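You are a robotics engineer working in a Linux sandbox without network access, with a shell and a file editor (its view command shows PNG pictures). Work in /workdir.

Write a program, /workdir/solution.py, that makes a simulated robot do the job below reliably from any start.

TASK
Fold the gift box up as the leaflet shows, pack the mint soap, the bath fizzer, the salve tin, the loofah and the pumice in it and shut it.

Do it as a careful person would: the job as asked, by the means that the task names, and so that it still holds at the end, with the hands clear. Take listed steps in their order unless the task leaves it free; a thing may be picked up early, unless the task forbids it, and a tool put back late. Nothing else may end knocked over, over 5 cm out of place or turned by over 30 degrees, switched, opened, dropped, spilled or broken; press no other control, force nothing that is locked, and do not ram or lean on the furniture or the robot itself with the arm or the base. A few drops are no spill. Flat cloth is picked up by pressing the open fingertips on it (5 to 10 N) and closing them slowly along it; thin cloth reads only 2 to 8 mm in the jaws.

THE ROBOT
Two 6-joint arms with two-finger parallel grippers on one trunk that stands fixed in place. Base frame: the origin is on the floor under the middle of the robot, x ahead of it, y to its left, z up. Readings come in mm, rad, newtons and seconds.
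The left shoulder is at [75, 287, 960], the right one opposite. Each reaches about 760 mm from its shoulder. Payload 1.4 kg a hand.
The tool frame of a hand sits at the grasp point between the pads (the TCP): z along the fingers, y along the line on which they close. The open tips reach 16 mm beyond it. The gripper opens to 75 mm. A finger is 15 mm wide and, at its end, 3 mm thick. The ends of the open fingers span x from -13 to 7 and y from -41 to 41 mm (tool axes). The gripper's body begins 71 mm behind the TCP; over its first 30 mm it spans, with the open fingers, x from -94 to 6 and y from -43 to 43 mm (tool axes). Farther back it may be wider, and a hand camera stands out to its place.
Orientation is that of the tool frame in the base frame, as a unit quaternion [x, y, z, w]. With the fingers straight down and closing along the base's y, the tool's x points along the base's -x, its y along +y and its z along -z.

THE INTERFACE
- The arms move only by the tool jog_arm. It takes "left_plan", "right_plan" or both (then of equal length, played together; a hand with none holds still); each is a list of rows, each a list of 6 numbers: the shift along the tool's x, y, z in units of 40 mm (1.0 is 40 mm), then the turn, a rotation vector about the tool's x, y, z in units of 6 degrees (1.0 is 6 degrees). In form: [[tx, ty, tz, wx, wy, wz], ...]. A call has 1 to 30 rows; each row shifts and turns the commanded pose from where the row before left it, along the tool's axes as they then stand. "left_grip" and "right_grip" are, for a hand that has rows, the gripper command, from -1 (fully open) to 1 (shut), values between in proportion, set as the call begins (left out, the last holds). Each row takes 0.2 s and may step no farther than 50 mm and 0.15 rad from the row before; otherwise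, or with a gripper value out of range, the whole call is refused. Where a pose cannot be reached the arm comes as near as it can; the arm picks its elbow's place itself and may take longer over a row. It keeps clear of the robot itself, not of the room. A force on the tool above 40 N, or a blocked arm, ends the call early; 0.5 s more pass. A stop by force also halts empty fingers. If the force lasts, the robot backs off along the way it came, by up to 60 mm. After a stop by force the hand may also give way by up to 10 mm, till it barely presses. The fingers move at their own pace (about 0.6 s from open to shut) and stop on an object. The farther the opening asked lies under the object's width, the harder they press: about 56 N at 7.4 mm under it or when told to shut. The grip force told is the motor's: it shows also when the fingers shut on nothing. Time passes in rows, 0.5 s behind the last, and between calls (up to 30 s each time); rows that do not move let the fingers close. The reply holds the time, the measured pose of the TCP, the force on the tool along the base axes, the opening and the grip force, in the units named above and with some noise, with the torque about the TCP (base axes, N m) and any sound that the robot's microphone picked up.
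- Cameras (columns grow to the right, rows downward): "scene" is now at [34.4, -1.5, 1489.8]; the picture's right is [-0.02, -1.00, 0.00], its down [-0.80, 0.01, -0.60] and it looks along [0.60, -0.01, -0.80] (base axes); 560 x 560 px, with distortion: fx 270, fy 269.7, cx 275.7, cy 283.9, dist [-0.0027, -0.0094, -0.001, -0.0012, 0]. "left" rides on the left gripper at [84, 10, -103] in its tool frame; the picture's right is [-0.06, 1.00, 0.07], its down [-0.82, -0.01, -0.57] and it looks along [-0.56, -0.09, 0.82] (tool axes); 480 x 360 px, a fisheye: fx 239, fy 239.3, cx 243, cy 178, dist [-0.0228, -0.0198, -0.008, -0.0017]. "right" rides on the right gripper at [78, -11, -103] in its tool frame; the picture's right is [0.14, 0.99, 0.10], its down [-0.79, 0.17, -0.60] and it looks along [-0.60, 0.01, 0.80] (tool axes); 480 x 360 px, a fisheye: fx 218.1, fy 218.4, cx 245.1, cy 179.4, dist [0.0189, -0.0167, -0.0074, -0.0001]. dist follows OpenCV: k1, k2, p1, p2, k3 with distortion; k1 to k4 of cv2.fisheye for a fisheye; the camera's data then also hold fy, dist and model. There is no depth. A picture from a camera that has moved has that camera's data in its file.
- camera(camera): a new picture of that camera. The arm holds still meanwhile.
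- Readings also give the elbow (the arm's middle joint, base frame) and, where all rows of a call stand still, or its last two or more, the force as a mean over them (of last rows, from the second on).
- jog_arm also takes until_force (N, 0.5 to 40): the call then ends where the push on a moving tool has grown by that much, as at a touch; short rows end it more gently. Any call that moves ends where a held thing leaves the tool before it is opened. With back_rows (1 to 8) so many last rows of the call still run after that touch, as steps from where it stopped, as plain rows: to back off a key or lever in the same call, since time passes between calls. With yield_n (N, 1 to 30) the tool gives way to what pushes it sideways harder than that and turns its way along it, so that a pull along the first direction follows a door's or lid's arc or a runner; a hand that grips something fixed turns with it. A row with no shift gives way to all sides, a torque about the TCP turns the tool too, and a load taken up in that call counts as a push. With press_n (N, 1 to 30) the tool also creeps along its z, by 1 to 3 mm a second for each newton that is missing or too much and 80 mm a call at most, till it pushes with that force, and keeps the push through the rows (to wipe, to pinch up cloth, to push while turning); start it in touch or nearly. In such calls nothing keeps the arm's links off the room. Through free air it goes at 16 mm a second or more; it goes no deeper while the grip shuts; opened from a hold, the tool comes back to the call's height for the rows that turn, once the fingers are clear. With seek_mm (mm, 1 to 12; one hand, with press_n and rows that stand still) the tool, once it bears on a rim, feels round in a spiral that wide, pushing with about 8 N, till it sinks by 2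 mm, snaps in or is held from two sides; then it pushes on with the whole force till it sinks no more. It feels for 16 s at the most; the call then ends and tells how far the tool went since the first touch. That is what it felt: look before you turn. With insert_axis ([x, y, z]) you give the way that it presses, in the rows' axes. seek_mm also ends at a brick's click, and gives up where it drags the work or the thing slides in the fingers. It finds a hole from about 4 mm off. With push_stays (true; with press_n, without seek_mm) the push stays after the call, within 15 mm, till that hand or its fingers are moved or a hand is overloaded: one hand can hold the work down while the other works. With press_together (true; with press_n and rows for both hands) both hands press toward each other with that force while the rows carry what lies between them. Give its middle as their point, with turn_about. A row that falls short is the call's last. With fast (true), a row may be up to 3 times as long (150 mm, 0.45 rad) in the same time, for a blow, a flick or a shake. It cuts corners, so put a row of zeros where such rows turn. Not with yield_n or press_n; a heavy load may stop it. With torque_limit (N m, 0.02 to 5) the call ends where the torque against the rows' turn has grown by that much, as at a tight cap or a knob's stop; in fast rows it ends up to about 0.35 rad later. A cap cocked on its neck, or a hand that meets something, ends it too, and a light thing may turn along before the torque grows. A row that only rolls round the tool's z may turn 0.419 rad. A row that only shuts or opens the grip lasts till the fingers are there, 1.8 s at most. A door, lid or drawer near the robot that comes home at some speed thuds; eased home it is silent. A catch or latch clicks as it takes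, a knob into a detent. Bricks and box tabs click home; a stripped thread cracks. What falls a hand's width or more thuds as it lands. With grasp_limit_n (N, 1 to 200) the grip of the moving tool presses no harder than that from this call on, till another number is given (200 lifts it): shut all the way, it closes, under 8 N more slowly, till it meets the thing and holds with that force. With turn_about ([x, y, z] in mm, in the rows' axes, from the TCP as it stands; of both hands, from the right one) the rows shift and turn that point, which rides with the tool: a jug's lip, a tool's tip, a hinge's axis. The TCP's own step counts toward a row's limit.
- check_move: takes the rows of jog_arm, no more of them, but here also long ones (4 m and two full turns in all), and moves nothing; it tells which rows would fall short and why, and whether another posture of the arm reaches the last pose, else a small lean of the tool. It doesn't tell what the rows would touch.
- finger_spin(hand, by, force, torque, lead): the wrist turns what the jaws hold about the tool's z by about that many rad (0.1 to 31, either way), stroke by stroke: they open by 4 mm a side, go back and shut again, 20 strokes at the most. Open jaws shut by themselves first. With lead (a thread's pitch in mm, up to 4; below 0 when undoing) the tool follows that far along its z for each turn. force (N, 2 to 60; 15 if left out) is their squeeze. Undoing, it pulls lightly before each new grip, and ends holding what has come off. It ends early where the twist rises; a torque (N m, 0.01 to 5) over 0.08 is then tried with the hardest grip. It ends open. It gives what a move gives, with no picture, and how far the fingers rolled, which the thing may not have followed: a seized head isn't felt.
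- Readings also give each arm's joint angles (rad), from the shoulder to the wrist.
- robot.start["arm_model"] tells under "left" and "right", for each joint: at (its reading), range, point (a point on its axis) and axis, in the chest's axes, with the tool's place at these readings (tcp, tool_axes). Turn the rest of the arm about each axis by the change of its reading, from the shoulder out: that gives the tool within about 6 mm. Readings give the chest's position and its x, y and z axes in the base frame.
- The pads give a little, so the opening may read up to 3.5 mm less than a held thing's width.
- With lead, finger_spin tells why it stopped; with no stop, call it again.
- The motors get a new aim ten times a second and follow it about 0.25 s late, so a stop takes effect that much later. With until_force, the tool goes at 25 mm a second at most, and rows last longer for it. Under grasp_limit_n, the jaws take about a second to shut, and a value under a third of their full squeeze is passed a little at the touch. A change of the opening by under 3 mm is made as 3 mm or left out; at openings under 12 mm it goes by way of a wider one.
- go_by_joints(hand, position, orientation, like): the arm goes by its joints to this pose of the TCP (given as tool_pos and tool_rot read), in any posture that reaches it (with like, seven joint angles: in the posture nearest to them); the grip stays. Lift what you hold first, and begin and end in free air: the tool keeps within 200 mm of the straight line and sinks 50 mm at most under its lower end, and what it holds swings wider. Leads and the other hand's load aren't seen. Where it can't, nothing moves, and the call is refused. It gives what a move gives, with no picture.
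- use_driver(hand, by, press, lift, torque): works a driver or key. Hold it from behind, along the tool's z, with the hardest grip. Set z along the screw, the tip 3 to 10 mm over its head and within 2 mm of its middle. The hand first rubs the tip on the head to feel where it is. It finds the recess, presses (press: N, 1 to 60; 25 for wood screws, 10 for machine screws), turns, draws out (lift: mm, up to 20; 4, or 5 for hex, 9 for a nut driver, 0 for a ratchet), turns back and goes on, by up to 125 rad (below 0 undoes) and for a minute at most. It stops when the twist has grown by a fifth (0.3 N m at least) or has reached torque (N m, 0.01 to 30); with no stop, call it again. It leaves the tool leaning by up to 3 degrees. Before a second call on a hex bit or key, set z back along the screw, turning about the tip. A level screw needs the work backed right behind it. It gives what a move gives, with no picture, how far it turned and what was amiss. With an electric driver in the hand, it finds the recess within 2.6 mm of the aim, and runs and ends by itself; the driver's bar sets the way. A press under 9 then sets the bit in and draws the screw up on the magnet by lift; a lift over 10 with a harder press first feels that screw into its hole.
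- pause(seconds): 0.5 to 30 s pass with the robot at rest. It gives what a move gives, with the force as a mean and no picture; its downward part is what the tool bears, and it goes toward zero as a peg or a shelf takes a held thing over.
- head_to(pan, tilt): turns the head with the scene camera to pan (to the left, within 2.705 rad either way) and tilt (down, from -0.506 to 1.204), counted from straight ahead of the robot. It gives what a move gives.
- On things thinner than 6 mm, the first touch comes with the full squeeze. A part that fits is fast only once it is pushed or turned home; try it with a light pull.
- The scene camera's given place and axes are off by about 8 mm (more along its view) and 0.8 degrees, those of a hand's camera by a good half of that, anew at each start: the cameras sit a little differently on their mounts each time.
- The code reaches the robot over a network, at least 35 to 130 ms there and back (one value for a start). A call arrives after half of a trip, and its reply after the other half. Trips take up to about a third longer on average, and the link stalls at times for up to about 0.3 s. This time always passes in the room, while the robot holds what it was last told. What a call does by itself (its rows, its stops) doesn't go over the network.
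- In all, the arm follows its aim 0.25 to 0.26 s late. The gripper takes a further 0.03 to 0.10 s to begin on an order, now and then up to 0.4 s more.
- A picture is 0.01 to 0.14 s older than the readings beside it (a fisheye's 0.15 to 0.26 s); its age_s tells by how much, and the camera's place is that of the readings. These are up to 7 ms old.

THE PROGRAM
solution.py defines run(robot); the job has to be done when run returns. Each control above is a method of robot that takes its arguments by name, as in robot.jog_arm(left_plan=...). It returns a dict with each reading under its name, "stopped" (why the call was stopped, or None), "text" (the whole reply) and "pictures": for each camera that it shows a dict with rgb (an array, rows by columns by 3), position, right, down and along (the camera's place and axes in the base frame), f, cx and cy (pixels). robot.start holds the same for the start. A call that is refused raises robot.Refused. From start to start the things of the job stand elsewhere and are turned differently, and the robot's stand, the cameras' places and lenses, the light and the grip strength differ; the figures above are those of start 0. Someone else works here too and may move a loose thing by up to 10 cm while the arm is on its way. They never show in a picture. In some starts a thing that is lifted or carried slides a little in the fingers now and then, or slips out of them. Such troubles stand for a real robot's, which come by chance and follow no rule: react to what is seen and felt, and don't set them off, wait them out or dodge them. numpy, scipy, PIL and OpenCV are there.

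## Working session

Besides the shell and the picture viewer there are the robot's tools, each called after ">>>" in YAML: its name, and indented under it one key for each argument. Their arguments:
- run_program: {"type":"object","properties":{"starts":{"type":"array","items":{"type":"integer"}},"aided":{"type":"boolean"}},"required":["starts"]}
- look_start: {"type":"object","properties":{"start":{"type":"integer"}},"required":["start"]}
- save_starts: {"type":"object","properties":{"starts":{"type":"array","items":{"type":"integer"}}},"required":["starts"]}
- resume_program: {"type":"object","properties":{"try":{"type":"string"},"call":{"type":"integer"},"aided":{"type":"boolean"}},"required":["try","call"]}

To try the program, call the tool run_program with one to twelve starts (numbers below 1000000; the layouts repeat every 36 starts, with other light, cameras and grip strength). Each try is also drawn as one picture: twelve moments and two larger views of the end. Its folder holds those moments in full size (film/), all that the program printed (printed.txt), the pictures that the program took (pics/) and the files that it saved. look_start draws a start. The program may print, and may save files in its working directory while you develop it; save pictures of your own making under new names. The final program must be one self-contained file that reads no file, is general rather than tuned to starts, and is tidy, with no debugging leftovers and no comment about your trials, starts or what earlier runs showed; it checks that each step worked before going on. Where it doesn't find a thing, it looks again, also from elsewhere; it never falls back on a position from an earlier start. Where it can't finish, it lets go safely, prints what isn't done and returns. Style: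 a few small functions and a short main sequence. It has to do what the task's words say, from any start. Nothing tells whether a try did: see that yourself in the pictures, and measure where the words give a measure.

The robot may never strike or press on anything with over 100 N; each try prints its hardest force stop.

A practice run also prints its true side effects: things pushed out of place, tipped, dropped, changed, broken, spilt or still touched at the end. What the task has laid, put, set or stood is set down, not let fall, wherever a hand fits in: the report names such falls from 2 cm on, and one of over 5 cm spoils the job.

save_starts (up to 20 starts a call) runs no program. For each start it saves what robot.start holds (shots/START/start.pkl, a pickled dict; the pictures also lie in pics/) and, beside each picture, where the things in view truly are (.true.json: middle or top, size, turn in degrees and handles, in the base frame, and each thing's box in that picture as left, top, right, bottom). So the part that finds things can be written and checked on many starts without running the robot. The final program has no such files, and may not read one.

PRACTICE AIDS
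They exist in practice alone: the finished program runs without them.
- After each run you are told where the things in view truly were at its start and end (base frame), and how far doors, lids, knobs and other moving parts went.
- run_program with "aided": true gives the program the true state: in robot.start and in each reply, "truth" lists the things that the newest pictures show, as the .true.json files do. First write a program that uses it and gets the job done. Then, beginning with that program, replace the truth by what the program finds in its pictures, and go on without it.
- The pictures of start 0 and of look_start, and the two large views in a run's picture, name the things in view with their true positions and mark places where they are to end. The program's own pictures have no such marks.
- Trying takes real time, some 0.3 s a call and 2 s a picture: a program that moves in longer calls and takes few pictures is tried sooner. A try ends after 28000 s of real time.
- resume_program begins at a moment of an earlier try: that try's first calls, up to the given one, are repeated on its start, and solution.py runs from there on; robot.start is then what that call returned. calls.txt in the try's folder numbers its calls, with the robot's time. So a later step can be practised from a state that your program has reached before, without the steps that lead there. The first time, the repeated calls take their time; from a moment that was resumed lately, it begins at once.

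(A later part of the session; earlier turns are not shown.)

```bash
cd /workdir && cat dev/kin.py dev/rig.py
```

```text
import cv2
import numpy as np
from scipy.optimize import least_squares
from scipy.spatial.transform import Rotation as Rot

SIDE = {"left": 1.0, "right": -1.0}
JOINT_RANGE = np.array([[-2.583, 3.019], [-1.536, 2.059], [0.035, 3.054],
                        [-1.536, 1.536], [0.035, 3.107], [-2.059, 2.059]])
UPPER_ARM, FOREARM, FOREARM_BEND = 264.0, np.hypot(245, 60), np.arctan2(60, 245)
HAND_PARTS = np.array([[84, 0, -104, 30], [30, 0, -135, 22], [-44, 0, -122, 36], [-44, 0, -166, 42], [-15, 0, -30, 24],
                       [-78, 28, -88, 20], [-78, -28, -88, 20], [-10, 28, -88, 20], [-10, -28, -88, 20]], float)
PLATE_FRONT, PLATE_TOP = 150.0, 900.0
DOWN = np.diag([-1.0, 1.0, -1.0])


def vec(*values):
    return np.array(values, float)


def unit(v):
    return np.asarray(v, float) / np.linalg.norm(v)


def turn(axis, degrees):
    """Rotation matrix about a named axis or a vector."""
    axis = np.eye(3)["xyz".index(axis)] if isinstance(axis, str) else unit(axis)
    return cv2.Rodrigues(axis * np.radians(degrees))[0]


def joints_for(hand, p, R):
    """The six joint angles that put the tool at a pose, or stretch the arm toward it."""
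    side = SIDE[hand]
    wrist = p - R @ vec(44.0, 0, 166.3) - vec(60, 300 * side, 960)
    azimuth = np.arctan2(wrist[1], wrist[0])
    local = turn("z", -np.degrees(azimuth)) @ R
    pitch = np.arctan2(-local[2, 2], local[0, 2])
    yaw = np.arcsin(np.clip(local[1, 2], -1, 1))
    rest = (turn("y", np.degrees(pitch)) @ turn("z", np.degrees(yaw))).T @ local
    roll = np.arctan2(rest[2, 1], rest[1, 1])
    out = np.hypot(*wrist[:2]) - 20 - 74 * np.cos(pitch)
    up = wrist[2] + 74 * np.sin(pitch)
    cosine = (out ** 2 + up ** 2 - UPPER_ARM ** 2 - FOREARM ** 2) / (2 * UPPER_ARM * FOREARM)
    bend = np.arccos(np.clip(cosine, -1, 1))
    shoulder = np.arctan2(out, up) - np.arctan2(FOREARM * np.sin(bend), UPPER_ARM + FOREARM * np.cos(bend))
    elbow = bend + FOREARM_BEND - max(cosine - 1, 0)
    return vec(-side * azimuth, shoulder, elbow, pitch - shoulder - elbow + np.pi / 2,
               np.pi / 2 + side * yaw, -side * roll)


def margins(hand, p, R):
    """What is left at a pose to each joint's limit (degrees) and to the robot's own mounting plate (2 mm)."""
    q = joints_for(hand, p, R)
    parts = HAND_PARTS[:, :3] @ R.T + p
    plate = np.maximum(parts[:, 0] - PLATE_FRONT, parts[:, 2] - PLATE_TOP) - HAND_PARTS[:, 3]
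    return np.r_[np.degrees(np.r_[q - JOINT_RANGE[:, 0], JOINT_RANGE[:, 1] - q, q[2] - 0.5]), plate]


def arm_balls(hand, p, R):
    """Balls (x, y, z, radius) that cover the hand and the forearm."""
    q, side = joints_for(hand, p, R), SIDE[hand]
    fore, swing = q[1] + q[2] - FOREARM_BEND, turn("z", -side * np.degrees(q[0]))
    elbow = vec(20 + UPPER_ARM * np.sin(q[1]), 0, UPPER_ARM * np.cos(q[1]))
    forearm = elbow + np.outer(np.linspace(0, FOREARM, 6), (np.sin(fore), 0, np.cos(fore)))
    pitch = q[1:4].sum() - np.pi / 2
    forearm = np.r_[forearm, [forearm[-1] + turn("y", np.degrees(pitch)) @ vec(68, 0, 62)]]
    places = np.r_[forearm @ swing.T + vec(60, 300 * side, 960), HAND_PARTS[:, :3] @ R.T + p]
    return np.c_[places, np.r_[65, 60, 50, 45, 45, 48, 45, HAND_PARTS[:, 3]]]


def gap(one, other):
    """The clearance between two sets of balls."""
    return (np.linalg.norm(one[:, None, :3] - other[:, :3], axis=2) - one[:, None, 3] - other[:, 3]).min()


def slack(hand, p, R):
    return margins(hand, p, R).min()


STIFFNESS = vec(80, 80, 80, 10, 10, 10) * 1000.0


def pose_for(hand, q):
    """The tool's pose at six joint angles."""
    side = SIDE[hand]
    fore = q[1] + q[2] - FOREARM_BEND
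    pitch = q[1] + q[2] + q[3] - np.pi / 2
    wrist = vec(20 + UPPER_ARM * np.sin(q[1]) + FOREARM * np.sin(fore) + 74 * np.cos(pitch), 0,
                UPPER_ARM * np.cos(q[1]) + FOREARM * np.cos(fore) - 74 * np.sin(pitch))
    swing = Rot.from_euler("z", -side * q[0]).as_matrix()
    R = swing @ Rot.from_euler("YZX", [pitch, side * (q[4] - np.pi / 2), -side * q[5]]).as_matrix()
    R = R @ np.array([[0.0, 0, 1], [0, 1, 0], [-1, 0, 0]])
    return vec(60, 300 * side, 960) + swing @ wrist + R @ vec(44.0, 0, 166.3), R


def jacobian(hand, q, point=vec(0, 0, 0)):
    p, R = pose_for(hand, q)
    columns = []
    for step in np.eye(6) * 1e-5:
        p1, R1 = pose_for(hand, q + step)
        columns.append(np.r_[p1 + R1 @ point - p - R @ point, Rot.from_matrix(R1 @ R.T).as_rotvec()] / 1e-5)
    return np.array(columns).T




TIP = vec(0, 0, 16)
OPEN, SHUT = 75.0, 0.0


def hand_turn(yaw=0.0, ahead=0.0, aside=0.0):
    """A tool orientation: fingers down, then leant ahead and to the left, then turned about the vertical."""
    return turn("z", yaw) @ turn("x", aside) @ turn("y", -ahead) @ DOWN


class Aim:
    """Where a point of the tool is to be, how the tool is turned there and the force it is to push with."""

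    def __init__(self, place, R, force=(0, 0, 0), point=TIP):
        self.place, self.R, self.force, self.point = vec(*place), R, vec(*force), vec(*point)

    def within(self, R, p):
        return Aim(R @ self.place + p, R @ self.R, R @ self.force, self.point)

    def toward(self, other, share):
        place = self.place + self.R @ (other.point - self.point)
        swing = Rot.from_rotvec(share * Rot.from_matrix(other.R @ self.R.T).as_rotvec()).as_matrix()
        return Aim(place + share * (other.place - place), swing @ self.R,
                   self.force + share * (other.force - self.force), other.point)


class Rig:
    """The robot, moved by true places and forces."""

    def __init__(self, robot):
        self.robot, self.reading, self.belief = robot, robot.start, Belief()
        self.command, self.aim = {}, {}
        self.trim = {hand: np.zeros(6) for hand in SIDE}
        self.heard = ""
        for hand in SIDE:
            self.take_over(hand)

    def read_pose(self, hand):
        return vec(*self.reading[hand + "_tool_pos"]), Rot.from_quat(self.reading[hand + "_tool_rot"]).as_matrix()

    def joints(self, hand):
        return joints_for(hand, *self.read_pose(hand))

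    def opening(self, hand):
        return self.reading[hand + "_gripper_width"]

    def take_over(self, hand):
        """Go on from where the arm stands."""
        push = -vec(*self.reading[hand + "_ft_force"])
        loaded = np.linalg.norm(push) > 6
        self.command[hand] = self.felt_command(hand) if loaded else self.read_pose(hand)
        self.aim[hand] = Aim(*self.belief.tool(hand, self.joints(hand)), push * loaded, (0, 0, 0))

    def felt_command(self, hand):
        """The pose that the motors are pulling toward, going by their torques."""
        q, load = self.joints(hand), np.r_[self.reading[hand + "_ft_force"], 1000 * vec(*self.reading[hand + "_wrist_torque"])]
        return pose_for(hand, q - jacobian(hand, q).T @ load / STIFFNESS)

    def where(self, hand, point=None):
        """The true place of a point of the tool in the box's frame."""
        (p, R), (box_R, box_p) = self.belief.tool(hand, self.joints(hand)), self.belief.box()
        return box_R.T @ (p + R @ (self.aim[hand].point if point is None else vec(*point)) - box_p)

    def joints_at(self, hand, aim):
        p = aim.place - aim.R @ aim.point - self.belief.get(hand + " foot")
        return joints_for(hand, p, aim.R) - self.belief.joint_error(hand)

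    def eased(self, hand, aim):
        """The aim with its orientation changed as little as the arm needs to get there."""
        def turned(x):
            return cv2.Rodrigues(x)[0] @ aim.R

        def faults(x):
            q = self.joints_at(hand, Aim(aim.place, turned(x), point=aim.point))
            left = np.r_[margins(hand, aim.place - turned(x) @ aim.point, turned(x)), 118 - abs(np.degrees(q[5]))]
            return np.r_[x * vec(3, 3, 2), np.minimum(left - 7, 0)]

        if not faults(np.zeros(3)).any():
            return aim
        return Aim(aim.place, turned(least_squares(faults, np.zeros(3), x_scale=0.2, max_nfev=60).x), aim.force, aim.point)

    def command_for(self, hand, aim):
        """The pose to command so that the soft arm, held at the aim, pushes with its force."""
        q = self.joints_at(hand, aim)
        if aim.force.any():
            q = q + jacobian(hand, q, aim.point)[:3].T @ aim.force / STIFFNESS
        return pose_for(hand, np.clip(q + self.trim[hand], JOINT_RANGE[:, 0] + 0.03, JOINT_RANGE[:, 1] - 0.03))

    def row_to(self, hand, aim):
        (p, R), (to_p, to_R) = self.command[hand], self.command_for(hand, aim)
        shift, swing = R.T @ (to_p - p), Rot.from_matrix(R.T @ to_R).as_rotvec()
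        shift, swing = shift / max(1, np.linalg.norm(shift) / 48), swing / max(1, np.linalg.norm(swing) / 0.148)
        self.command[hand] = (p + R @ shift, R @ Rot.from_rotvec(swing).as_matrix())
        return np.r_[shift / 40, np.degrees(swing) / 6].tolist()

    def row_count(self, hand, aim, speed):
        (p, R), (to_p, to_R) = self.command[hand], self.command_for(hand, aim)
        return max(np.linalg.norm(to_p - p) / (0.2 * speed), Rot.from_matrix(R.T @ to_R).magnitude() / 0.12)

    def move(self, paths, speed=150, grip=None, frame=None, **options):
        """Lead the hands through their aims (in the box's frame), in step; tells whether nothing stopped them."""
        frame = frame or self.belief.box()
        plans = {hand: [] for hand in paths}
        for aims in zip(*paths.values()):
            goals = {hand: self.eased(hand, aim.within(*frame)) for hand, aim in zip(paths, aims)}
            count = int(max(self.row_count(hand, goal, speed) for hand, goal in goals.items())) + 1
            for hand, goal in goals.items():
                plans[hand] += [self.row_to(hand, self.aim[hand].toward(goal, (k + 1) / count)) for k in range(count)]
                self.aim[hand] = goal
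        for hand, opening in (grip or {}).items():
            options[hand + "_grip"] = float(np.clip(1 - 2 * opening / OPEN, -1, 1))
        for first in range(0, len(next(iter(plans.values()))), 30):
            part = {hand + "_plan": rows[first:first + 30] for hand, rows in plans.items()}
            self.reading = self.robot.jog_arm(**part, **options)
            short = [hand for hand in SIDE if hand + " hand out of reach" in self.reading["text"]]
            if short or self.reading["stopped"]:
                for hand in SIDE if self.reading["stopped"] else short:
                    self.take_over(hand)
                return False
        return True

    def go(self, hand, *aims, grip=None, **options):
        return self.move({hand: aims}, grip=None if grip is None else {hand: grip}, **options)

    def stay(self, hand, **options):
        return self.go(hand, self.aim[hand], frame=BASE, **options)

    def grip(self, hand, opening, limit=200):
        """Set the fingers and wait for them."""
        self.reading = self.robot.jog_arm(**{hand + "_plan": [[0.0] * 6], hand + "_grip": 1 - 2 * opening / OPEN},
                                          grasp_limit_n=limit)

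    def settle(self, hand, within=1.5, keep=False):
        """Work off what friction and loads leave between a hand and its aim; with keep, later moves allow for it too."""
        for _ in range(5):
            goal, q = self.joints_at(hand, self.aim[hand]), self.joints(hand)
            if np.linalg.norm(pose_for(hand, goal)[0] - pose_for(hand, q)[0]) < within:
                break
            self.trim[hand] = np.clip(self.trim[hand] + 0.8 * (goal - q), -0.1, 0.1)
            self.stay(hand)
        self.trim[hand] *= keep

    def picture(self, camera):
        self.reading = self.robot.pause(seconds=0.5)
        picture = self.robot.camera(camera=camera)["pictures"][camera]
        if camera not in SIDE:
            return View(camera, picture)
        self.belief.reset(camera + " play", 0, PLAY)
        return View(camera, picture, self.read_pose(camera))

    def look(self, camera, enough=0.5):
        """Bring the belief up to date with a new picture; tells whether the box was recognised in it."""
        view = self.picture(camera)
        if camera in SIDE and self.opening(camera) > 70:
            self.belief.see_fingers(view, self.opening(camera))
        return self.belief.see_box(view, enough) >= enough


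BASE = (np.eye(3), np.zeros(3))
```

```bash
cd /workdir && cat dev/vis.py dev/dbg.py
```

```text
CARD = 3.0
GLARE = 0.4
PLAY = [0.15, 0.12, 0.12, 0.3, 0.3, 0.3]


def mirrored(half):
    return list(half) + [(u, -v) for u, v in reversed(half)]


def box_panels():
    """name: (parent, a point of the hinge, its axis, outline), all on the flat blank.

    The box's frame has its origin on the table under the middle of the floor,
    u from the front wall to the lid, v to the left and w up.
    """
    panels = {
        "floor": (None, None, None, mirrored([(-76.5, 96.5), (76.5, 96.5)])),
        "front": ("floor", (-76.5, 0), (0, 1), mirrored([(-126, 98), (-76.5, 98)])),
        "top": ("front", (-126, 0), (0, 1), mirrored([(-132.5, 94.5), (-126, 94.5)])),
        "inner": ("top", (-132.5, 0), (0, 1), mirrored(
            [(-178.6, 35), (-181.8, 37), (-181.8, 69), (-178.6, 71), (-178.6, 91), (-132.5, 94.5)])),
        "back": ("floor", (76.5, 0), (0, -1), mirrored([(76.5, 97), (126, 97)])),
        "lid": ("back", (126, 0), (0, -1), mirrored([(126, 91.5), (268.5, 91.5)])),
        "flap": ("lid", (268.5, 0), (0, -1), mirrored([(268.5, 87), (309, 75)])),
    }
    for name, s in SIDE.items():
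        def on_side(points):
            return [(u, s * v) for u, v in points][::int(s)]
        panels[name + " side"] = ("floor", (0, 96.5 * s), (s, 0), on_side(
            [(-73.2, 96.5), (-73.2, 146), (73.2, 146), (73.2, 96.5)]))
        panels[name + " front ear"] = (name + " side", (-73.2, 0), (0, 1), on_side(
            [(-132, 100), (-132, 134), (-114, 144.3), (-73.2, 144.3), (-73.2, 100)]))
        panels[name + " back ear"] = (name + " side", (73.2, 0), (0, -1), on_side(
            [(73.2, 99.5), (73.2, 144), (110, 144), (128.2, 133), (128.2, 99.5)]))
        panels[name + " wing"] = ("lid", (0, 91.5 * s), (s, 0), on_side(
            [(131, 91.5), (134, 102), (142, 112), (156, 123), (177, 132.3), (246, 132.3), (262, 91.5)]))
    return panels


PANELS = box_panels()
FOLDS = list(PANELS)[1:]


def panel_frames(folds):
    """For each panel the (R, t) that takes flat points to their places at these fold angles."""
    frames = {"floor": (np.eye(3), np.zeros(3))}
    for name, (parent, point, axis, _) in PANELS.items():
        if parent:
            R, t = frames[parent]
            hinge, own = vec(*point, CARD / 2), turn(vec(*axis, 0), folds.get(name, 0.0))
            frames[name] = (R @ own, R @ (hinge - own @ hinge) + t)
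    return frames


def rim_samples(spacing=7.0):
    """Points along the panels' outlines: panel index, place and direction."""
    samples = []
    for index, (_, _, _, outline) in enumerate(PANELS.values()):
        for a, b in zip(outline, outline[1:] + outline[:1]):
            a, b = vec(*a, 0), vec(*b, 0)
            count = int(np.linalg.norm(b - a) / spacing)
            for k in range(count):
                samples.append((index, a + (b - a) * (k + 0.5) / count, unit(b - a)))
    return [np.array(column) for column in zip(*samples)]


RIM_PANEL, RIM_POINT, RIM_ALONG = rim_samples()


class View:
    """One picture with its lens; mount is the camera's given place on its hand, or else in the base frame."""

    def __init__(self, name, picture, tool=None):
        self.name, self.lens = name, picture
        self.rgb = picture["rgb"].astype(np.float32)
        R = Rot.from_matrix(np.array([picture[k] for k in ("right", "down", "along")]).T).as_matrix()
        self.mount = (R, vec(*picture["position"]))
        if tool:
            self.mount = (tool[1].T @ R, tool[1].T @ (self.mount[1] - tool[0]))
            self.joints = joints_for(name, *tool)

    def pixels(self, X):
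        """Pixels of points that are given in the camera's axes."""
        lens, d = self.lens, self.lens["dist"]
        if lens["model"] == "fisheye":
            radius = np.hypot(X[..., 0], X[..., 1]) + 1e-9
            angle = np.arctan2(radius, X[..., 2])
            t = np.minimum(angle, 1.25) ** 2
            scale = angle * (1 + t * (d[0] + t * (d[1] + t * (d[2] + t * d[3])))) / radius
            x, y = X[..., 0] * scale, X[..., 1] * scale
        else:
            depth = np.maximum(X[..., 2], 1.0)
            a, b = X[..., 0] / depth, X[..., 1] / depth
            r = np.minimum(a * a + b * b, 3.0)
            scale = 1 + r * (d[0] + r * (d[1] + r * d[4]))
            x = a * scale + 2 * d[2] * a * b + d[3] * (r + 2 * a * a)
            y = b * scale + d[2] * (r + 2 * b * b) + 2 * d[3] * a * b
        return np.stack([lens["f"] * x + lens["cx"], lens["fy"] * y + lens["cy"]], -1)


def sample(image, pixels):
    flat = pixels.reshape(len(pixels), -1, 2).astype(np.float32)
    values = cv2.remap(image, flat[..., 0], flat[..., 1], cv2.INTER_LINEAR)
    return values.reshape(pixels.shape[:-1] + image.shape[2:])


def placed(folds, panel, points):
    frames = list(panel_frames(folds).values())
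    R, t = np.array([f[0] for f in frames]), np.array([f[1] for f in frames])
    return np.einsum("nij,nj->ni", R[panel], points) + t[panel]


def silhouette(view, R, t, folds):
    """The rim points on the box's outline in a picture, where R and t take box points to the camera."""
    height, width = view.rgb.shape[:2]
    mask = np.zeros((2 * height, 2 * width), np.uint8)
    for (_, _, _, outline), (Rp, tp) in zip(PANELS.values(), panel_frames(folds).values()):
        ring = np.array([np.linspace(vec(*a, CARD / 2), vec(*b, CARD / 2), 8)
                         for a, b in zip(outline, outline[1:] + outline[:1])]).reshape(-1, 3)
        cv2.fillPoly(mask, [np.round(2 * view.pixels((ring @ Rp.T + tp) @ R.T + t)).astype(np.int32)], 255)

    def shown(points):
        return view.pixels(placed(folds, RIM_PANEL, points) @ R.T + t)

    low, high = shown(RIM_POINT), shown(RIM_POINT + vec(0, 0, CARD))
    along = shown(RIM_POINT + RIM_ALONG) - low
    length = np.linalg.norm(along, axis=1, keepdims=True) + 1e-9
    normal = along[:, ::-1] * vec(1, -1) / length
    middle, steps = (low + high) / 2, vec(1.5, 3, 5)[:, None]
    ahead, behind = (sample(mask, 2 * (middle[:, None] + s * steps * normal[:, None])) > 127 for s in (1, -1))
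    normal *= np.where(ahead.all(1), -1, 1)[:, None]
    keep = (ahead.all(1) & ~behind.any(1)) | (behind.all(1) & ~ahead.any(1))
    keep &= (length[:, 0] > 0.12) & (middle > 4).all(1) & (middle < vec(width - 5, height - 5)).all(1)
    points = RIM_POINT + vec(0, 0, CARD) * (((high - low) * normal).sum(1) > 0)[:, None]
    return RIM_PANEL[keep], points[keep], normal[keep]


def edge_offsets(view, pixels, normal, reach):
    """How far along each normal the card's edge lies in the picture, and how clear it is."""
    steps = np.arange(-reach - 3, reach + 3.01, 0.5)
    across = normal[:, ::-1] * vec(1, -1)
    line = pixels[:, None] + steps[:, None] * normal[:, None]
    colours = np.mean([sample(view.rgb, line + k * across[:, None]) for k in (-1.5, -0.5, 0.5, 1.5)], 0)
    pink = colours[..., 2] - 0.4 * colours[..., 1]
    total = np.cumsum(pink, 1)
    step = (2 * total[:, 5:-7] - total[:, 2:-10] - total[:, 9:-3] + pink[:, 6:-6]) / 3
    red = colours[..., 0]
    level = np.percentile(red[:, :4], 75)
    lit = (red[:, :-12] > 0.4 * level) & (red[:, 12:] > 0.22 * level) & (red[:, 6:-6] > 0.2 * level)
    score = step / (colours[:, :-12, 2] + 25) * lit
    best = np.argmax(score * (1 - 0.4 * (steps[6:-6] / reach) ** 2), 1)
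    inner = np.clip(best, 1, score.shape[1] - 2)
    a, b, c = (step[np.arange(len(best)), inner + k] for k in (-1, 0, 1))
    fraction = np.clip(0.5 * (a - c) / np.minimum(a - 2 * b + c, -1e-6), -1, 1)
    clear = np.clip((score[np.arange(len(best)), inner] - 0.02) / 0.04, 0, 1) * (best == inner)
    return steps[6:-6][inner] + 0.5 * fraction, clear, lit[:, lit.shape[1] // 2]


def fit_outline(view, model, start, reaches):
    """Fit model(z) -> (R, t, folds) to the box's outline, where z is standard normal beforehand.

    Gives z, what the picture tells about it (an information matrix) and the share of the outline that was met.
    """
    z = start.copy()
    for reach in reaches:
        panel, points, normal = silhouette(view, *model(z))
        if len(points) < 12:
            return z, None, 0.0

        def shown(values):
            R, t, folds = model(values)
            return view.pixels(placed(folds, panel, points) @ R.T + t) + GLARE * normal

        pixels = shown(z)
        offsets, clear, lit = edge_offsets(view, pixels, normal, reach)
        J = np.array([((shown(z + d) - pixels) * normal).sum(1) / 0.01 for d in 0.01 * np.eye(len(z))]).T
        change = np.zeros(len(z))
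        for scale in reach * vec(1.5, 0.9, 0.6, 0.45, 0.3, 0.3):
            weight = clear / (1 + ((offsets - J @ change) / scale) ** 2) ** 2 / (0.3 * reach) ** 2
            information = J.T @ (J * weight[:, None])
            change = np.linalg.solve(information + np.eye(len(z)), J.T @ (weight * offsets) - z)
        z = z + change
    met = (clear > 0.3) & (np.abs(offsets - J @ change) < 1.2)
    view.debug = (pixels, normal, offsets, clear, panel, points)
    return z, information, met.sum() / max(lit.sum(), 0.6 * len(met), 12)


def nudged(R, t, x):
    """A frame shifted by x[:3] (mm) and turned by x[3:6] (degrees) in its own axes."""
    return R @ Rot.from_rotvec(np.radians(x[3:6])).as_matrix(), t + R @ x[:3]


def fingertip(view, guess):
    """The pixel of the point of the dark finger near a guess, or None against a dark ground."""
    grid = np.stack(np.meshgrid(np.arange(-26, 26, 0.25), np.arange(-26, 30, 0.25)), -1) + guess
    red = sample(view.rgb[..., 0], grid)
    bright, dark = np.percentile(red[:100], 30), np.percentile(red, 4)
    if bright < 2.5 * dark + 20:
        return None
    _, labels, stats, _ = cv2.connectedComponentsWithStats((red < (bright + dark) / 2).astype(np.uint8))
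    finger = 1 + np.argmax(stats[1:, 4])
    top = stats[finger, 1]
    if top == 0 or top + stats[finger, 3] < len(red):
        return None
    columns = np.nonzero(labels[top:top + 8] == finger)[1]
    return vec(grid[0, columns, 0].mean(), grid[top, 0, 1])


class Belief:
    """A Kalman filter over the box's place and folds and the errors of the arms and cameras."""

    def __init__(self):
        spreads = {"box": [15, 15, 8, 3], "scene mount": [5, 5, 12, 0.7, 0.7, 0.7]}
        for hand in SIDE:
            spreads[hand + " joints"] = [1, 1, 1, 2.2, 2.2, 3.2]
            spreads[hand + " play"] = PLAY
            spreads[hand + " foot"] = [6, 6, 2]
            spreads[hand + " mount"] = [2.6, 2.6, 7, 0.4, 0.4, 0.4]
        spreads.update({name: [0.0] for name in FOLDS})
        ends = np.cumsum([len(s) for s in spreads.values()])
        self.at = {name: np.arange(end - len(s), end) for (name, s), end in zip(spreads.items(), ends)}
        self.mean = np.zeros(ends[-1])
        self.cov = np.diag(np.concatenate(list(spreads.values())) ** 2.0)

    def get(self, name, x=None):
        return (self.mean if x is None else x)[self.at[name]]

    def reset(self, name, value, spread):
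        at = self.at[name]
        self.mean[at], self.cov[at], self.cov[:, at] = value, 0, 0
        self.cov[at, at] = np.square(spread)

    def loosen(self, name, spread):
        self.cov[self.at[name], self.at[name]] += np.square(spread)

    def folds(self, x=None):
        return {name: self.get(name, x)[0] for name in FOLDS}

    def box(self, x=None):
        place = self.get("box", x)
        return turn("z", place[3]), place[:3]

    def joint_error(self, hand, x=None):
        return np.radians(self.get(hand + " joints", x) + self.get(hand + " play", x))

    def tool(self, hand, q, x=None):
        """Where the tool truly is at these joint readings."""
        p, R = pose_for(hand, q + self.joint_error(hand, x))
        return p + self.get(hand + " foot", x), R

    def camera(self, view, x=None):
        """Where the camera truly was for a picture."""
        R, p = nudged(*view.mount, self.get(view.name + " mount", x))
        if view.name not in SIDE:
            return R, p
        tool_p, tool_R = self.tool(view.name, view.joints, x)
        return tool_R @ R, tool_p + tool_R @ p

    def observe(self, predict, seen, noise):
        """Take in a measurement that predict(x) foretells, unless it is far off."""
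        expected = predict(self.mean)
        H = np.array([(predict(self.mean + d) - expected) / 1e-3 for d in 1e-3 * np.eye(len(self.mean))]).T
        inverse = np.linalg.inv(H @ self.cov @ H.T + noise ** 2 * np.eye(len(H)))
        if (seen - expected) @ inverse @ (seen - expected) > 25:
            return False
        gain = self.cov @ H.T @ inverse
        self.mean, self.cov = self.mean + gain @ (seen - expected), self.cov - gain @ H @ self.cov
        return True

    def see_fingers(self, view, opening):
        """Place the hand's camera by the two fingertips in its picture."""
        tips = np.array([[6.0, s * (opening / 2 + 1.6), 16.0] for s in (-1, 1)])

        def predict(x):
            R, p = nudged(*view.mount, self.get(view.name + " mount", x))
            return view.pixels((tips - p) @ R).ravel()

        found = [fingertip(view, guess) for guess in predict(self.mean).reshape(2, 2)]
        return all(tip is not None for tip in found) and self.observe(predict, np.ravel(found), 0.8)

    def see_box(self, view, enough=0.5):
        """Match the box to a picture; tells the share of its outline that was met."""
        used = np.concatenate([at for name, at in self.at.items()
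                               if name == "box" or name in FOLDS or name.startswith(view.name)])
        sizes, axes = np.linalg.eigh(self.cov[np.ix_(used, used)])
        basis = self.cov[:, used] @ axes[:, sizes > 1e-5] / np.sqrt(sizes[sizes > 1e-5])

        def model(z):
            x = self.mean + basis @ z
            (camera_R, camera_p), (box_R, box_p) = self.camera(view, x), self.box(x)
            return camera_R.T @ box_R, camera_R.T @ (box_p - camera_p), self.folds(x)

        count = basis.shape[1]
        starts = [np.zeros(count)] * 2 + list(np.random.default_rng(0).normal(size=(8, count)))
        best = (None, None, 0.0)
        for k, start in enumerate(starts):
            fit = fit_outline(view, model, start, (20, 13, 8, 5, 3, 3) if k else (8, 5, 3, 3))
            best = fit if fit[2] > best[2] + 0.01 else best
            if best[2] > 0.95 - 0.03 * k:
                break
        z, information, share = best
        if share >= enough:
            gained = np.eye(count) - np.linalg.inv(information + np.eye(count))
            self.mean, self.cov = self.mean + basis @ z, self.cov - basis @ gained @ basis.T
        return share


import pickle, copy, base64, time
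np.set_printoptions(precision=1,suppress=True,linewidth=200)
SHORT={'front wall':'front','wall top':'top','inner wall':'inner','back wall':'back','lid flap':'flap','left lid wing':'left wing','right lid wing':'right wing'}
ABBR=lambda k:''.join(w[0] for w in k.split()) if ' ' in k else k
class Spy:
    def __init__(s,robot): s.r=robot; s.Refused=robot.Refused; s.T={}; s.cur={}; s.n=0; s.snd=[]; s.start=s.note(robot.start)
    def note(s,r):
        s.cur={t['name']:t for t in r.get('truth',[])}; s.T.update(s.cur)
        for k,v in r.items():
            if 'out of reach' in k or (k=='stopped' and v): say('  !!',s.n,k,v)
            if 'sound' in k or 'hear' in k: say('  ~~',s.n,k,v)
        return r
    def __getattr__(s,k):
        def f(**kw):
            r=getattr(s.r,k)(**kw); s.n+=1; return s.note(r)
        return f
LOG=[]; DES=[15]; LAST={}
def say(*a):
    with open('log.txt','a') as f: print(*a,file=f)
def tfolds(T):
    return {SHORT.get(k[9:],k[9:]):t['now'] for k,t in T.items() if 'now' in t}
def tbox(rig):
    b=rig.robot.cur.get('gift box')
    if not b: return ''
    R,p=rig.belief.box(); d=np.round(R.T@(vec(*b['centre'])-p-vec(0,0,1.5))).astype(int)
    return f"{d} {((b['yaw']+90-rig.belief.get('box')[3]+180)%360-180) if 'yaw' in b else 99:.1f}"+(f" tilt{b['tilt']}" if b.get('tilt') else '')
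def newbox(rig):
    t=tbox(rig); o=LAST.get('box'); LAST['box']=t or o; return '' if t==o else t
def sh(rig,h=None,tag=''):
    R,p=rig.belief.box(); o=[]
    for h in ([h] if h else SIDE):
        o+=[h[0],np.round(R.T@(rig.aim[h].place-p)).astype(int),np.round(rig.where(h)).astype(int),'F',np.round(R.T@rig.reading[h+'_ft_force']).astype(int),f'w{rig.opening(h):.0f}','L',np.round(np.degrees(np.arcsin((R.T@rig.belief.tool(h,rig.joints(h))[1])[:2,2]))).astype(int)]
    o+=[f'DESYNC{h[0]}{d:.0f}' for h in SIDE for d in [np.linalg.norm(rig.felt_command(h)[0]-rig.command[h][0])] if d>DES[0]]
    g=gap(*[arm_balls(h,*rig.read_pose(h)) for h in SIDE]); o+=[f'gap{g:.0f}'] if g<25 else []
    say(rig.robot.n,tag,*o,'|',newbox(rig),' '.join(f'{ABBR(k)}={v:.1f}' if abs(v)<10 else f'{ABBR(k)}={v:.0f}' for k,v in sorted(tfolds(rig.robot.cur).items()) if abs(v-LAST.get(k,0))>.7)); LAST.update({k:v for k,v in tfolds(rig.robot.cur).items() if abs(v-LAST.get(k,0))>.7})
_see=Belief.see_box; _pic=Rig.picture; _move=Rig.move
RIG=[]; VERB=[1]
def picture(rig,cam):
    v=_pic(rig,cam); LOG.append(dict(n=rig.robot.n,name=cam,pic=v.lens,tool=rig.read_pose(cam) if cam in SIDE else None,before=(rig.belief.mean.copy(),rig.belief.cov.copy()),truth=dict(rig.robot.cur),q={h:rig.joints(h) for h in SIDE},w={h:rig.opening(h) for h in SIDE})); return v
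def see_box(b,view,*a,**k):
    LOG[-1]['before']=(b.mean.copy(),b.cov.copy()); t=time.process_time()
    r=_see(b,view,*a,**k); LOG[-1]['after']=b.mean.copy(); tf=tfolds(RIG[0].robot.cur)
    say(RIG[0].robot.n,'see',view.name,f'#{len(LOG)-1} {r:.2f} {time.process_time()-t:.1f}s',b.get('box'),'err',tbox(RIG[0]),' '.join(f"{ABBR(k)}={v:.0f}"+(f"/{tf[k]:.0f}" if k in tf else '') for k,v in b.folds().items() if abs(v)>1 or abs(tf.get(k,0))>2))
    return r
def move(rig,paths,*a,**k):
    r=_move(rig,paths,*a,**k)
    if VERB[0]: sh(rig,list(paths)[0] if len(paths)==1 else None)
    return r
Belief.see_box=see_box; Rig.picture=picture; Rig.move=move
MARKS={}
def mark(rig,name):
    rig.reading=rig.robot.pause(seconds=0.5)
    MARKS[name]=copy.deepcopy(dict({k:v for k,v in rig.__dict__.items() if k not in('robot','reading','belief','aim')},n=rig.robot.n,T=rig.robot.T,belief=rig.belief.__dict__,aim={h:a.__dict__ for h,a in rig.aim.items()}))
    say('== mark',name,rig.robot.n,f"t={rig.reading['time_s']:.0f}")
def begin(robot):
    rig=Rig(Spy(robot)); RIG[:]=[rig]
    if RESUME:
        m=pickle.loads(base64.b64decode(RESUME)); rig.robot.n=m.pop('n'); rig.robot.T=m.pop('T'); rig.belief.__dict__.update(m.pop('belief')); rig.aim={h:Aim(**a) for h,a in m.pop('aim').items()}; rig.__dict__.update(m)
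    return rig
def run(robot):
    rig=begin(robot)
    try: main(rig)
    finally:
        pickle.dump(LOG,open('log.pkl','wb')); pickle.dump(MARKS,open('marks.pkl','wb'))
def cheat(rig,off=(1.5,-2.3,-0.55)):
    b=rig.robot.cur['gift box']; x=rig.belief.get('box'); R,p=rig.belief.box()
    c=vec(*b['centre'])-R@vec(off[0],off[1],0)
    rig.belief.mean[rig.belief.at['box']]=[c[0],c[1],x[2],b['yaw']+90-off[2]]
def wait(rig,s,h=None):
    rig.reading=rig.robot.pause(seconds=s); sh(rig,h,f'wait{s}')
```

```bash
cd /workdir && cat dev/ex.py dev/e7.py dev/e4.py dev/mk.py dev/L dev/F dev/off.py
```

```text
O=hand_turn
def sync(rig,cam='scene'):
    v=rig.picture(cam); cheat(rig)
    for k,a in tfolds(rig.robot.T).items(): rig.belief.reset(k,a,0)
def crease(rig,hand,name,hinge,out,width,flip=1,press=24,lean=53,first=18):
    out=vec(*out,0); axis=np.cross(out,(0,0,1))
    R0=np.array([np.cross(flip*out,(0,0,-1)),flip*out,(0,0,-1)]).T
    def at(tilt,opening=OPEN,force=0,lift=0,share=0):
        p=vec(0,-flip*(opening/2+3),16); d=vec(0,flip*share,0); R=turn(axis,tilt)@R0
        return Aim(foot+(0,0,lift)+R@d,R,(0,0,-force),p+d)
    for k in range(5):
        th=sum(tfolds(rig.robot.T)[n] for n in name.split('+')); say('stroke',k,th)
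        if th>78: break
        foot=vec(*hinge,CARD)+out*(width+5-OPEN-3 if th<25 else -6)
        rig.go(hand,at(-2.3,lift=90),grip=OPEN); sync(rig,hand)
        if th<25:
            rig.go(hand,at(-2.3,lift=6)); rig.settle(hand,1.5)
            rig.go(hand,at(-2.3),at(-2.3,force=press,share=12 if th<6 else 0),speed=60)
            rig.go(hand,at(-2.3,70,press,share=12 if th<6 else 0),grip=58 if th<6 else 0,grasp_limit_n=17 if th<6 else 10)
            tilt=first if th<6 else 40
            rig.go(hand,at(tilt,66 if th<6 else 56,press))
            rig.go(hand,at(tilt,OPEN,5),at(tilt),at(0,lift=30),grip=OPEN)
        else:
            rig.go(hand,at(0,lift=30),grip=60)
            rig.go(hand,at(-15,60,lift=22))
            rig.go(hand,at(-25,30,lift=17),at(-25,3,lift=3),at(-25,3,3,lift=3),grip=0,grasp_limit_n=30)
            if not lean: rig.grip(hand,0,30); rig.go(hand,at(0,3,lift=3)); return
            rig.go(hand,at(0,3,5),at(lean,3,6))
            wait(rig,3,hand)
            rig.go(hand,at(0,3,3),at(0,3))
            rig.go(hand,at(0,3,lift=1),grip=30)
            rig.go(hand,at(0,3,lift=70))
def drag(rig,hand,x,y,heading,press=12):
    A=lambda w,F=0:Aim((0,0,w),O(0,8),(0,0,-F))
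    rig.go(hand,A(80),grip=OPEN); rig.go(hand,A(3),A(3,press))
    to=(turn('z',heading),vec(x,y,rig.belief.get('box')[2]))
    rig.go(hand,A(3,press),frame=to,speed=60)
    rig.take_over(hand) if 0 else None
    rig.go(hand,A(3),A(90),frame=to); sync(rig,hand); say(rig.belief.get('box'))

def leant(rig,hand,aims): return aims
def hold(rig,hand,u,v,press=16,R=None):
    s=SIDE[hand]; R=O(-10*s,10,-35*s) if R is None else R
    rig.go(hand,*leant(rig,hand,[Aim((u,v,100),R),Aim((u,v,20),R),Aim((u,v,3),R),Aim((u,v,3),R,(0,0,-press))]),grip=0)
def ease(rig,hand):
    a=rig.aim[hand]; rig.go(hand,Aim(a.place,a.R),Aim(a.place+(0,0,100),a.R),frame=BASE)
def away(rig,hand):
    s=SIDE[hand]; rig.go(hand,*leant(rig,hand,[Aim((0,200*s,120),O(0,5,-20*s))]))
def ear(rig,hand,s,e,now=0,top=165):
    yaw=0 if e>0 else 30*s if now<25 else -120*s
    if e<0 and now<25: top=100
    def P(a,lift=0):
        c,n=np.cos(np.radians(a)),np.sin(np.radians(a)); r=np.interp(a,(45,120),(43,38))
        b=np.radians(max(a,0)); push=vec(-e*np.sin(b),-s*np.cos(b),0)
        return Aim((e*(73.2+r*c),s*(100-r*n),np.interp(a,(45,100),(15,36))+lift),turn(np.cross(push,(0,0,1)),np.interp(a,(45,130),(22,5)))@O(yaw))
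    rig.go(hand,P(now-30,65),P(now-30),grip=0); rig.go(hand,*[P(a) for a in np.linspace(now-10,top-10,6)],speed=80); wait(rig,3,hand)
    rig.go(hand,P(top*.66),P(top*.36),P(top*.36,60),speed=80)
def wall(s,u,a,lift=0,F=(0,0,0),r=11,ahead=8):
    T=turn('x',s*(a-90)); return Aim(vec(u,s*96.5,1.5+lift)+T@vec(0,0,r),T@O(0,ahead),F)
def vise(rig,hand,u,a=80):
    s=SIDE[hand]
    rig.go(hand,wall(s,u,a,r=90),wall(s,u,a),grip=36); rig.grip(hand,0)
def pitched(aim,u,deg,lift=0):
    T=turn('y',deg); p=vec(u,0,0); return aim.within(T,p-T@p+(0,0,lift))
def main(rig):
    h='left'; V=24; DES[0]=60
    U=lambda u,w,l,o=0,F=0,D=0:Aim((u,V,w),O(-90,0,l),(F,0,-D),(0,o/2 if o else 3,16))
    Lo=lambda u,w,l,o=OPEN,F=0,D=0:Aim((u,V,w),O(-90,0,l),(F,0,-D),(0,-o/2,16))
    if STAGE=='hold':
        rig.go(h,Lo(-150,110,0).within(np.eye(3),vec(0,140,0)),Lo(-186,110,0),Lo(-186,15,8),grip=OPEN)
        rig.go(h,*[Lo(u,w,l,F=f) for u,w,l,f in ((-168,25,15,2),(-148,42,22,3),(-118,56,22,3))],speed=80)
        rig.go(h,Lo(-98,65,15,50,2),grip=50);rig.go(h,Lo(-82,68,12,30,2.5),grip=30); wait(rig,3,h)
        rig.go(h,Lo(-105,63,10,3),grip=0); rig.grip(h,0)
        VERB[0]=0; ease(rig,'right'); away(rig,'right'); VERB[0]=1
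        rig.go(h,Lo(-112,52,-20,3,0,1)); rig.go(h,Lo(-114,40,-55,3,0,3)); wait(rig,3,h)
        rig.go(h,Lo(-110,52,-25,3)); rig.grip(h,40); rig.go(h,Lo(-80,115,-15,3))
        hold(rig,"right",35,-15,18,O(30,15,33)) if rig.go(h,U(-130,115,0),grip=0) else 0
        mark(rig,'front')
    rig.go(h,U(-130,72,12),U(-105,70,30))
    rig.go(h,U(-80,69,38,52,1),grip=52)
    rig.go(h,Lo(-100,34,40,52,2,1)); rig.go(h,Lo(-81,34,40,52,4,1)); rig.settle(h,2,True)
    mark(rig,'over')
    for o,l,w,f,d in ((49,30,33,3,3),(45,18,32,3,5),(38,6,28,2,6),(25,2,25,1,5),(9,0,24,1,4)): rig.go(h,Lo(-80,w,l,o,f,d),grip=o if o>10 else 0)
    wait(rig,1,h); sync(rig,'right'); sh(rig,h); rig.trim[h]*=0
    mark(rig,'roll')
O=hand_turn
PARK={'left':Aim((250,560,940),DOWN),'right':Aim((280,-480,940),DOWN)}
def calibrate(rig):
    VERB[0]=0
    b=rig.robot.T['gift box']; rig.belief.reset('box',[*b['centre'][:2],741,b['yaw']+90],[10,10,8,2])
    rig.move({h:[PARK[h]] for h in SIDE},frame=BASE)
    rig.robot.head_to(pan=0.2,tilt=1.1); rig.look('scene')
    for h,s in SIDE.items():
        for (u,v,w),yaw,fw,sd in [((-10,0,130),-20,0,0),((0,40,70),-80,10,0),((0,70,60),0,5,-30)]:
            rig.go(h,Aim((u,s*v,w),O(s*yaw,fw,s*sd))); rig.look(h)
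        rig.go(h,Aim((0,s*200,120),O(0,5,-20*s)))
    for k in rig.belief.at:
        if k not in FOLDS and 'play' not in k: say(k,rig.belief.get(k),np.sqrt(np.diag(rig.belief.cov))[rig.belief.at[k]])
    VERB[0]=1
def main(rig):
    calibrate(rig)
    RR=O(10,10,35)
    rig.go('right',Aim((0,-20,25),RR),grip=0); rig.go('right',Aim((0,-20,3),RR),Aim((0,-20,2),RR,(0,0,-12)),speed=50)
    mark(rig,'held')
    RL=O(0,0,-20); pt=(0,37.5,16)
    A=lambda u,v,w,F=(0,0,0):Aim((u,v,w),RL,F,pt)
    for u in (0,0,-100,-100):
        rig.go('left',A(u,156,15)); 
        if u==0: rig.look('left')
        rig.go('left',A(u,156,0),A(u,156,0,(0,0,-4)),speed=30)
        rig.go('left',A(u,145,0,(0,-5,-3)),speed=30)
        rig.go('left',A(u,145,3,(0,-5,1)))
        rig.go('left',A(u,145,6,(0,-5,1)))
        rig.go('left',A(u,145,10,(0,-5,1)))
        rig.go('left',A(u,170,20))
import sys,pickle,base64,glob,os
exp=sys.argv[1]; res='None'; st='None'
if len(sys.argv)>2:
    run=glob.glob(f'/workdir/runs/{int(sys.argv[2].split("_")[0]):03d}_start{sys.argv[2].split("_")[1] if "_" in sys.argv[2] else "*"}')[0]; m=pickle.load(open(run+'/marks.pkl','rb'))[sys.argv[3]]
    res=repr(base64.b64encode(pickle.dumps(m))); st=repr(sys.argv[3]); print(os.path.basename(run),'call',m['n'])
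parts=[p for p in ('kin','vis','find','rig','job','dbg','ex') if os.path.exists(f'/workdir/dev/{p}.py')]
open('/workdir/solution.py','w').write(''.join(open(f'/workdir/dev/{p}.py').read() for p in parts)+f'RESUME={res}\nSTAGE={st}\n'+open(f'/workdir/dev/{exp}.py').read())
#!/bin/bash
cat $(ls -d /workdir/runs/* | tail -1)/log.txt | sed 's/  */ /g; s/\[ /[/g; s/ \]/]/g'
#!/usr/bin/env python3
import cv2,glob,sys,os
sys.path.insert(0,'/workdir/dev')
from mont import mont
run=sorted(glob.glob('/workdir/runs/*'))[-1] if sys.argv[1]=='-' else glob.glob(f'/workdir/runs/*{sys.argv[1]}*')[-1]
f=sorted(glob.glob(run+'/film/*')); ix=[int(a) for a in sys.argv[2:]]
print([os.path.basename(x)[:-4] for x in f])
im=[cv2.imread(f[i]) for i in ix]; h,w=im[0].shape[:2]
mont([i[int(h*.17):int(h*.62),int(w*.28):int(w*.68)] for i in im],min(3,len(ix)),'/tmp/a.png',1.8,[os.path.basename(f[i]) for i in ix])
import sys,pickle,json,glob,copy; sys.path.insert(0,'/workdir/dev')
for _f in ('kin','vis','rig'): exec(open(f'/workdir/dev/{_f}.py').read())
np.set_printoptions(precision=1,suppress=True,linewidth=200)
O=hand_turn
class Fake:
    def __init__(s):
        s.start=pickle.load(open('/workdir/shots/27/start.pkl','rb'))
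def load(run,name):
    rig=Rig(Fake()); m=pickle.load(open(glob.glob(f'/workdir/runs/{run:03d}_*')[0]+'/marks.pkl','rb'))[name]
    m.pop('n');m.pop('T'); rig.belief.__dict__.update(m.pop('belief')); rig.aim={h:Aim(**a) for h,a in m.pop('aim').items()}; rig.__dict__.update(m); return rig
def pts(hand,p,R):
    q=joints_for(hand,p,R); s=SIDE[hand]; sw=turn('z',-s*np.degrees(q[0])); b=vec(60,300*s,960)
    e=vec(20+264*np.sin(q[1]),0,264*np.cos(q[1])); f=q[1]+q[2]-FOREARM_BEND
    j4=e+FOREARM*vec(np.sin(f),0,np.cos(f))
    return dict(q=np.degrees(q),elbow=b+sw@e,j4=b+sw@j4,j5=p-R@vec(44,0,166.3))
def desc(R):
    z=R[:,2]; return f'z{np.round(z,2)} x{np.round(R[:,0],2)}'
```

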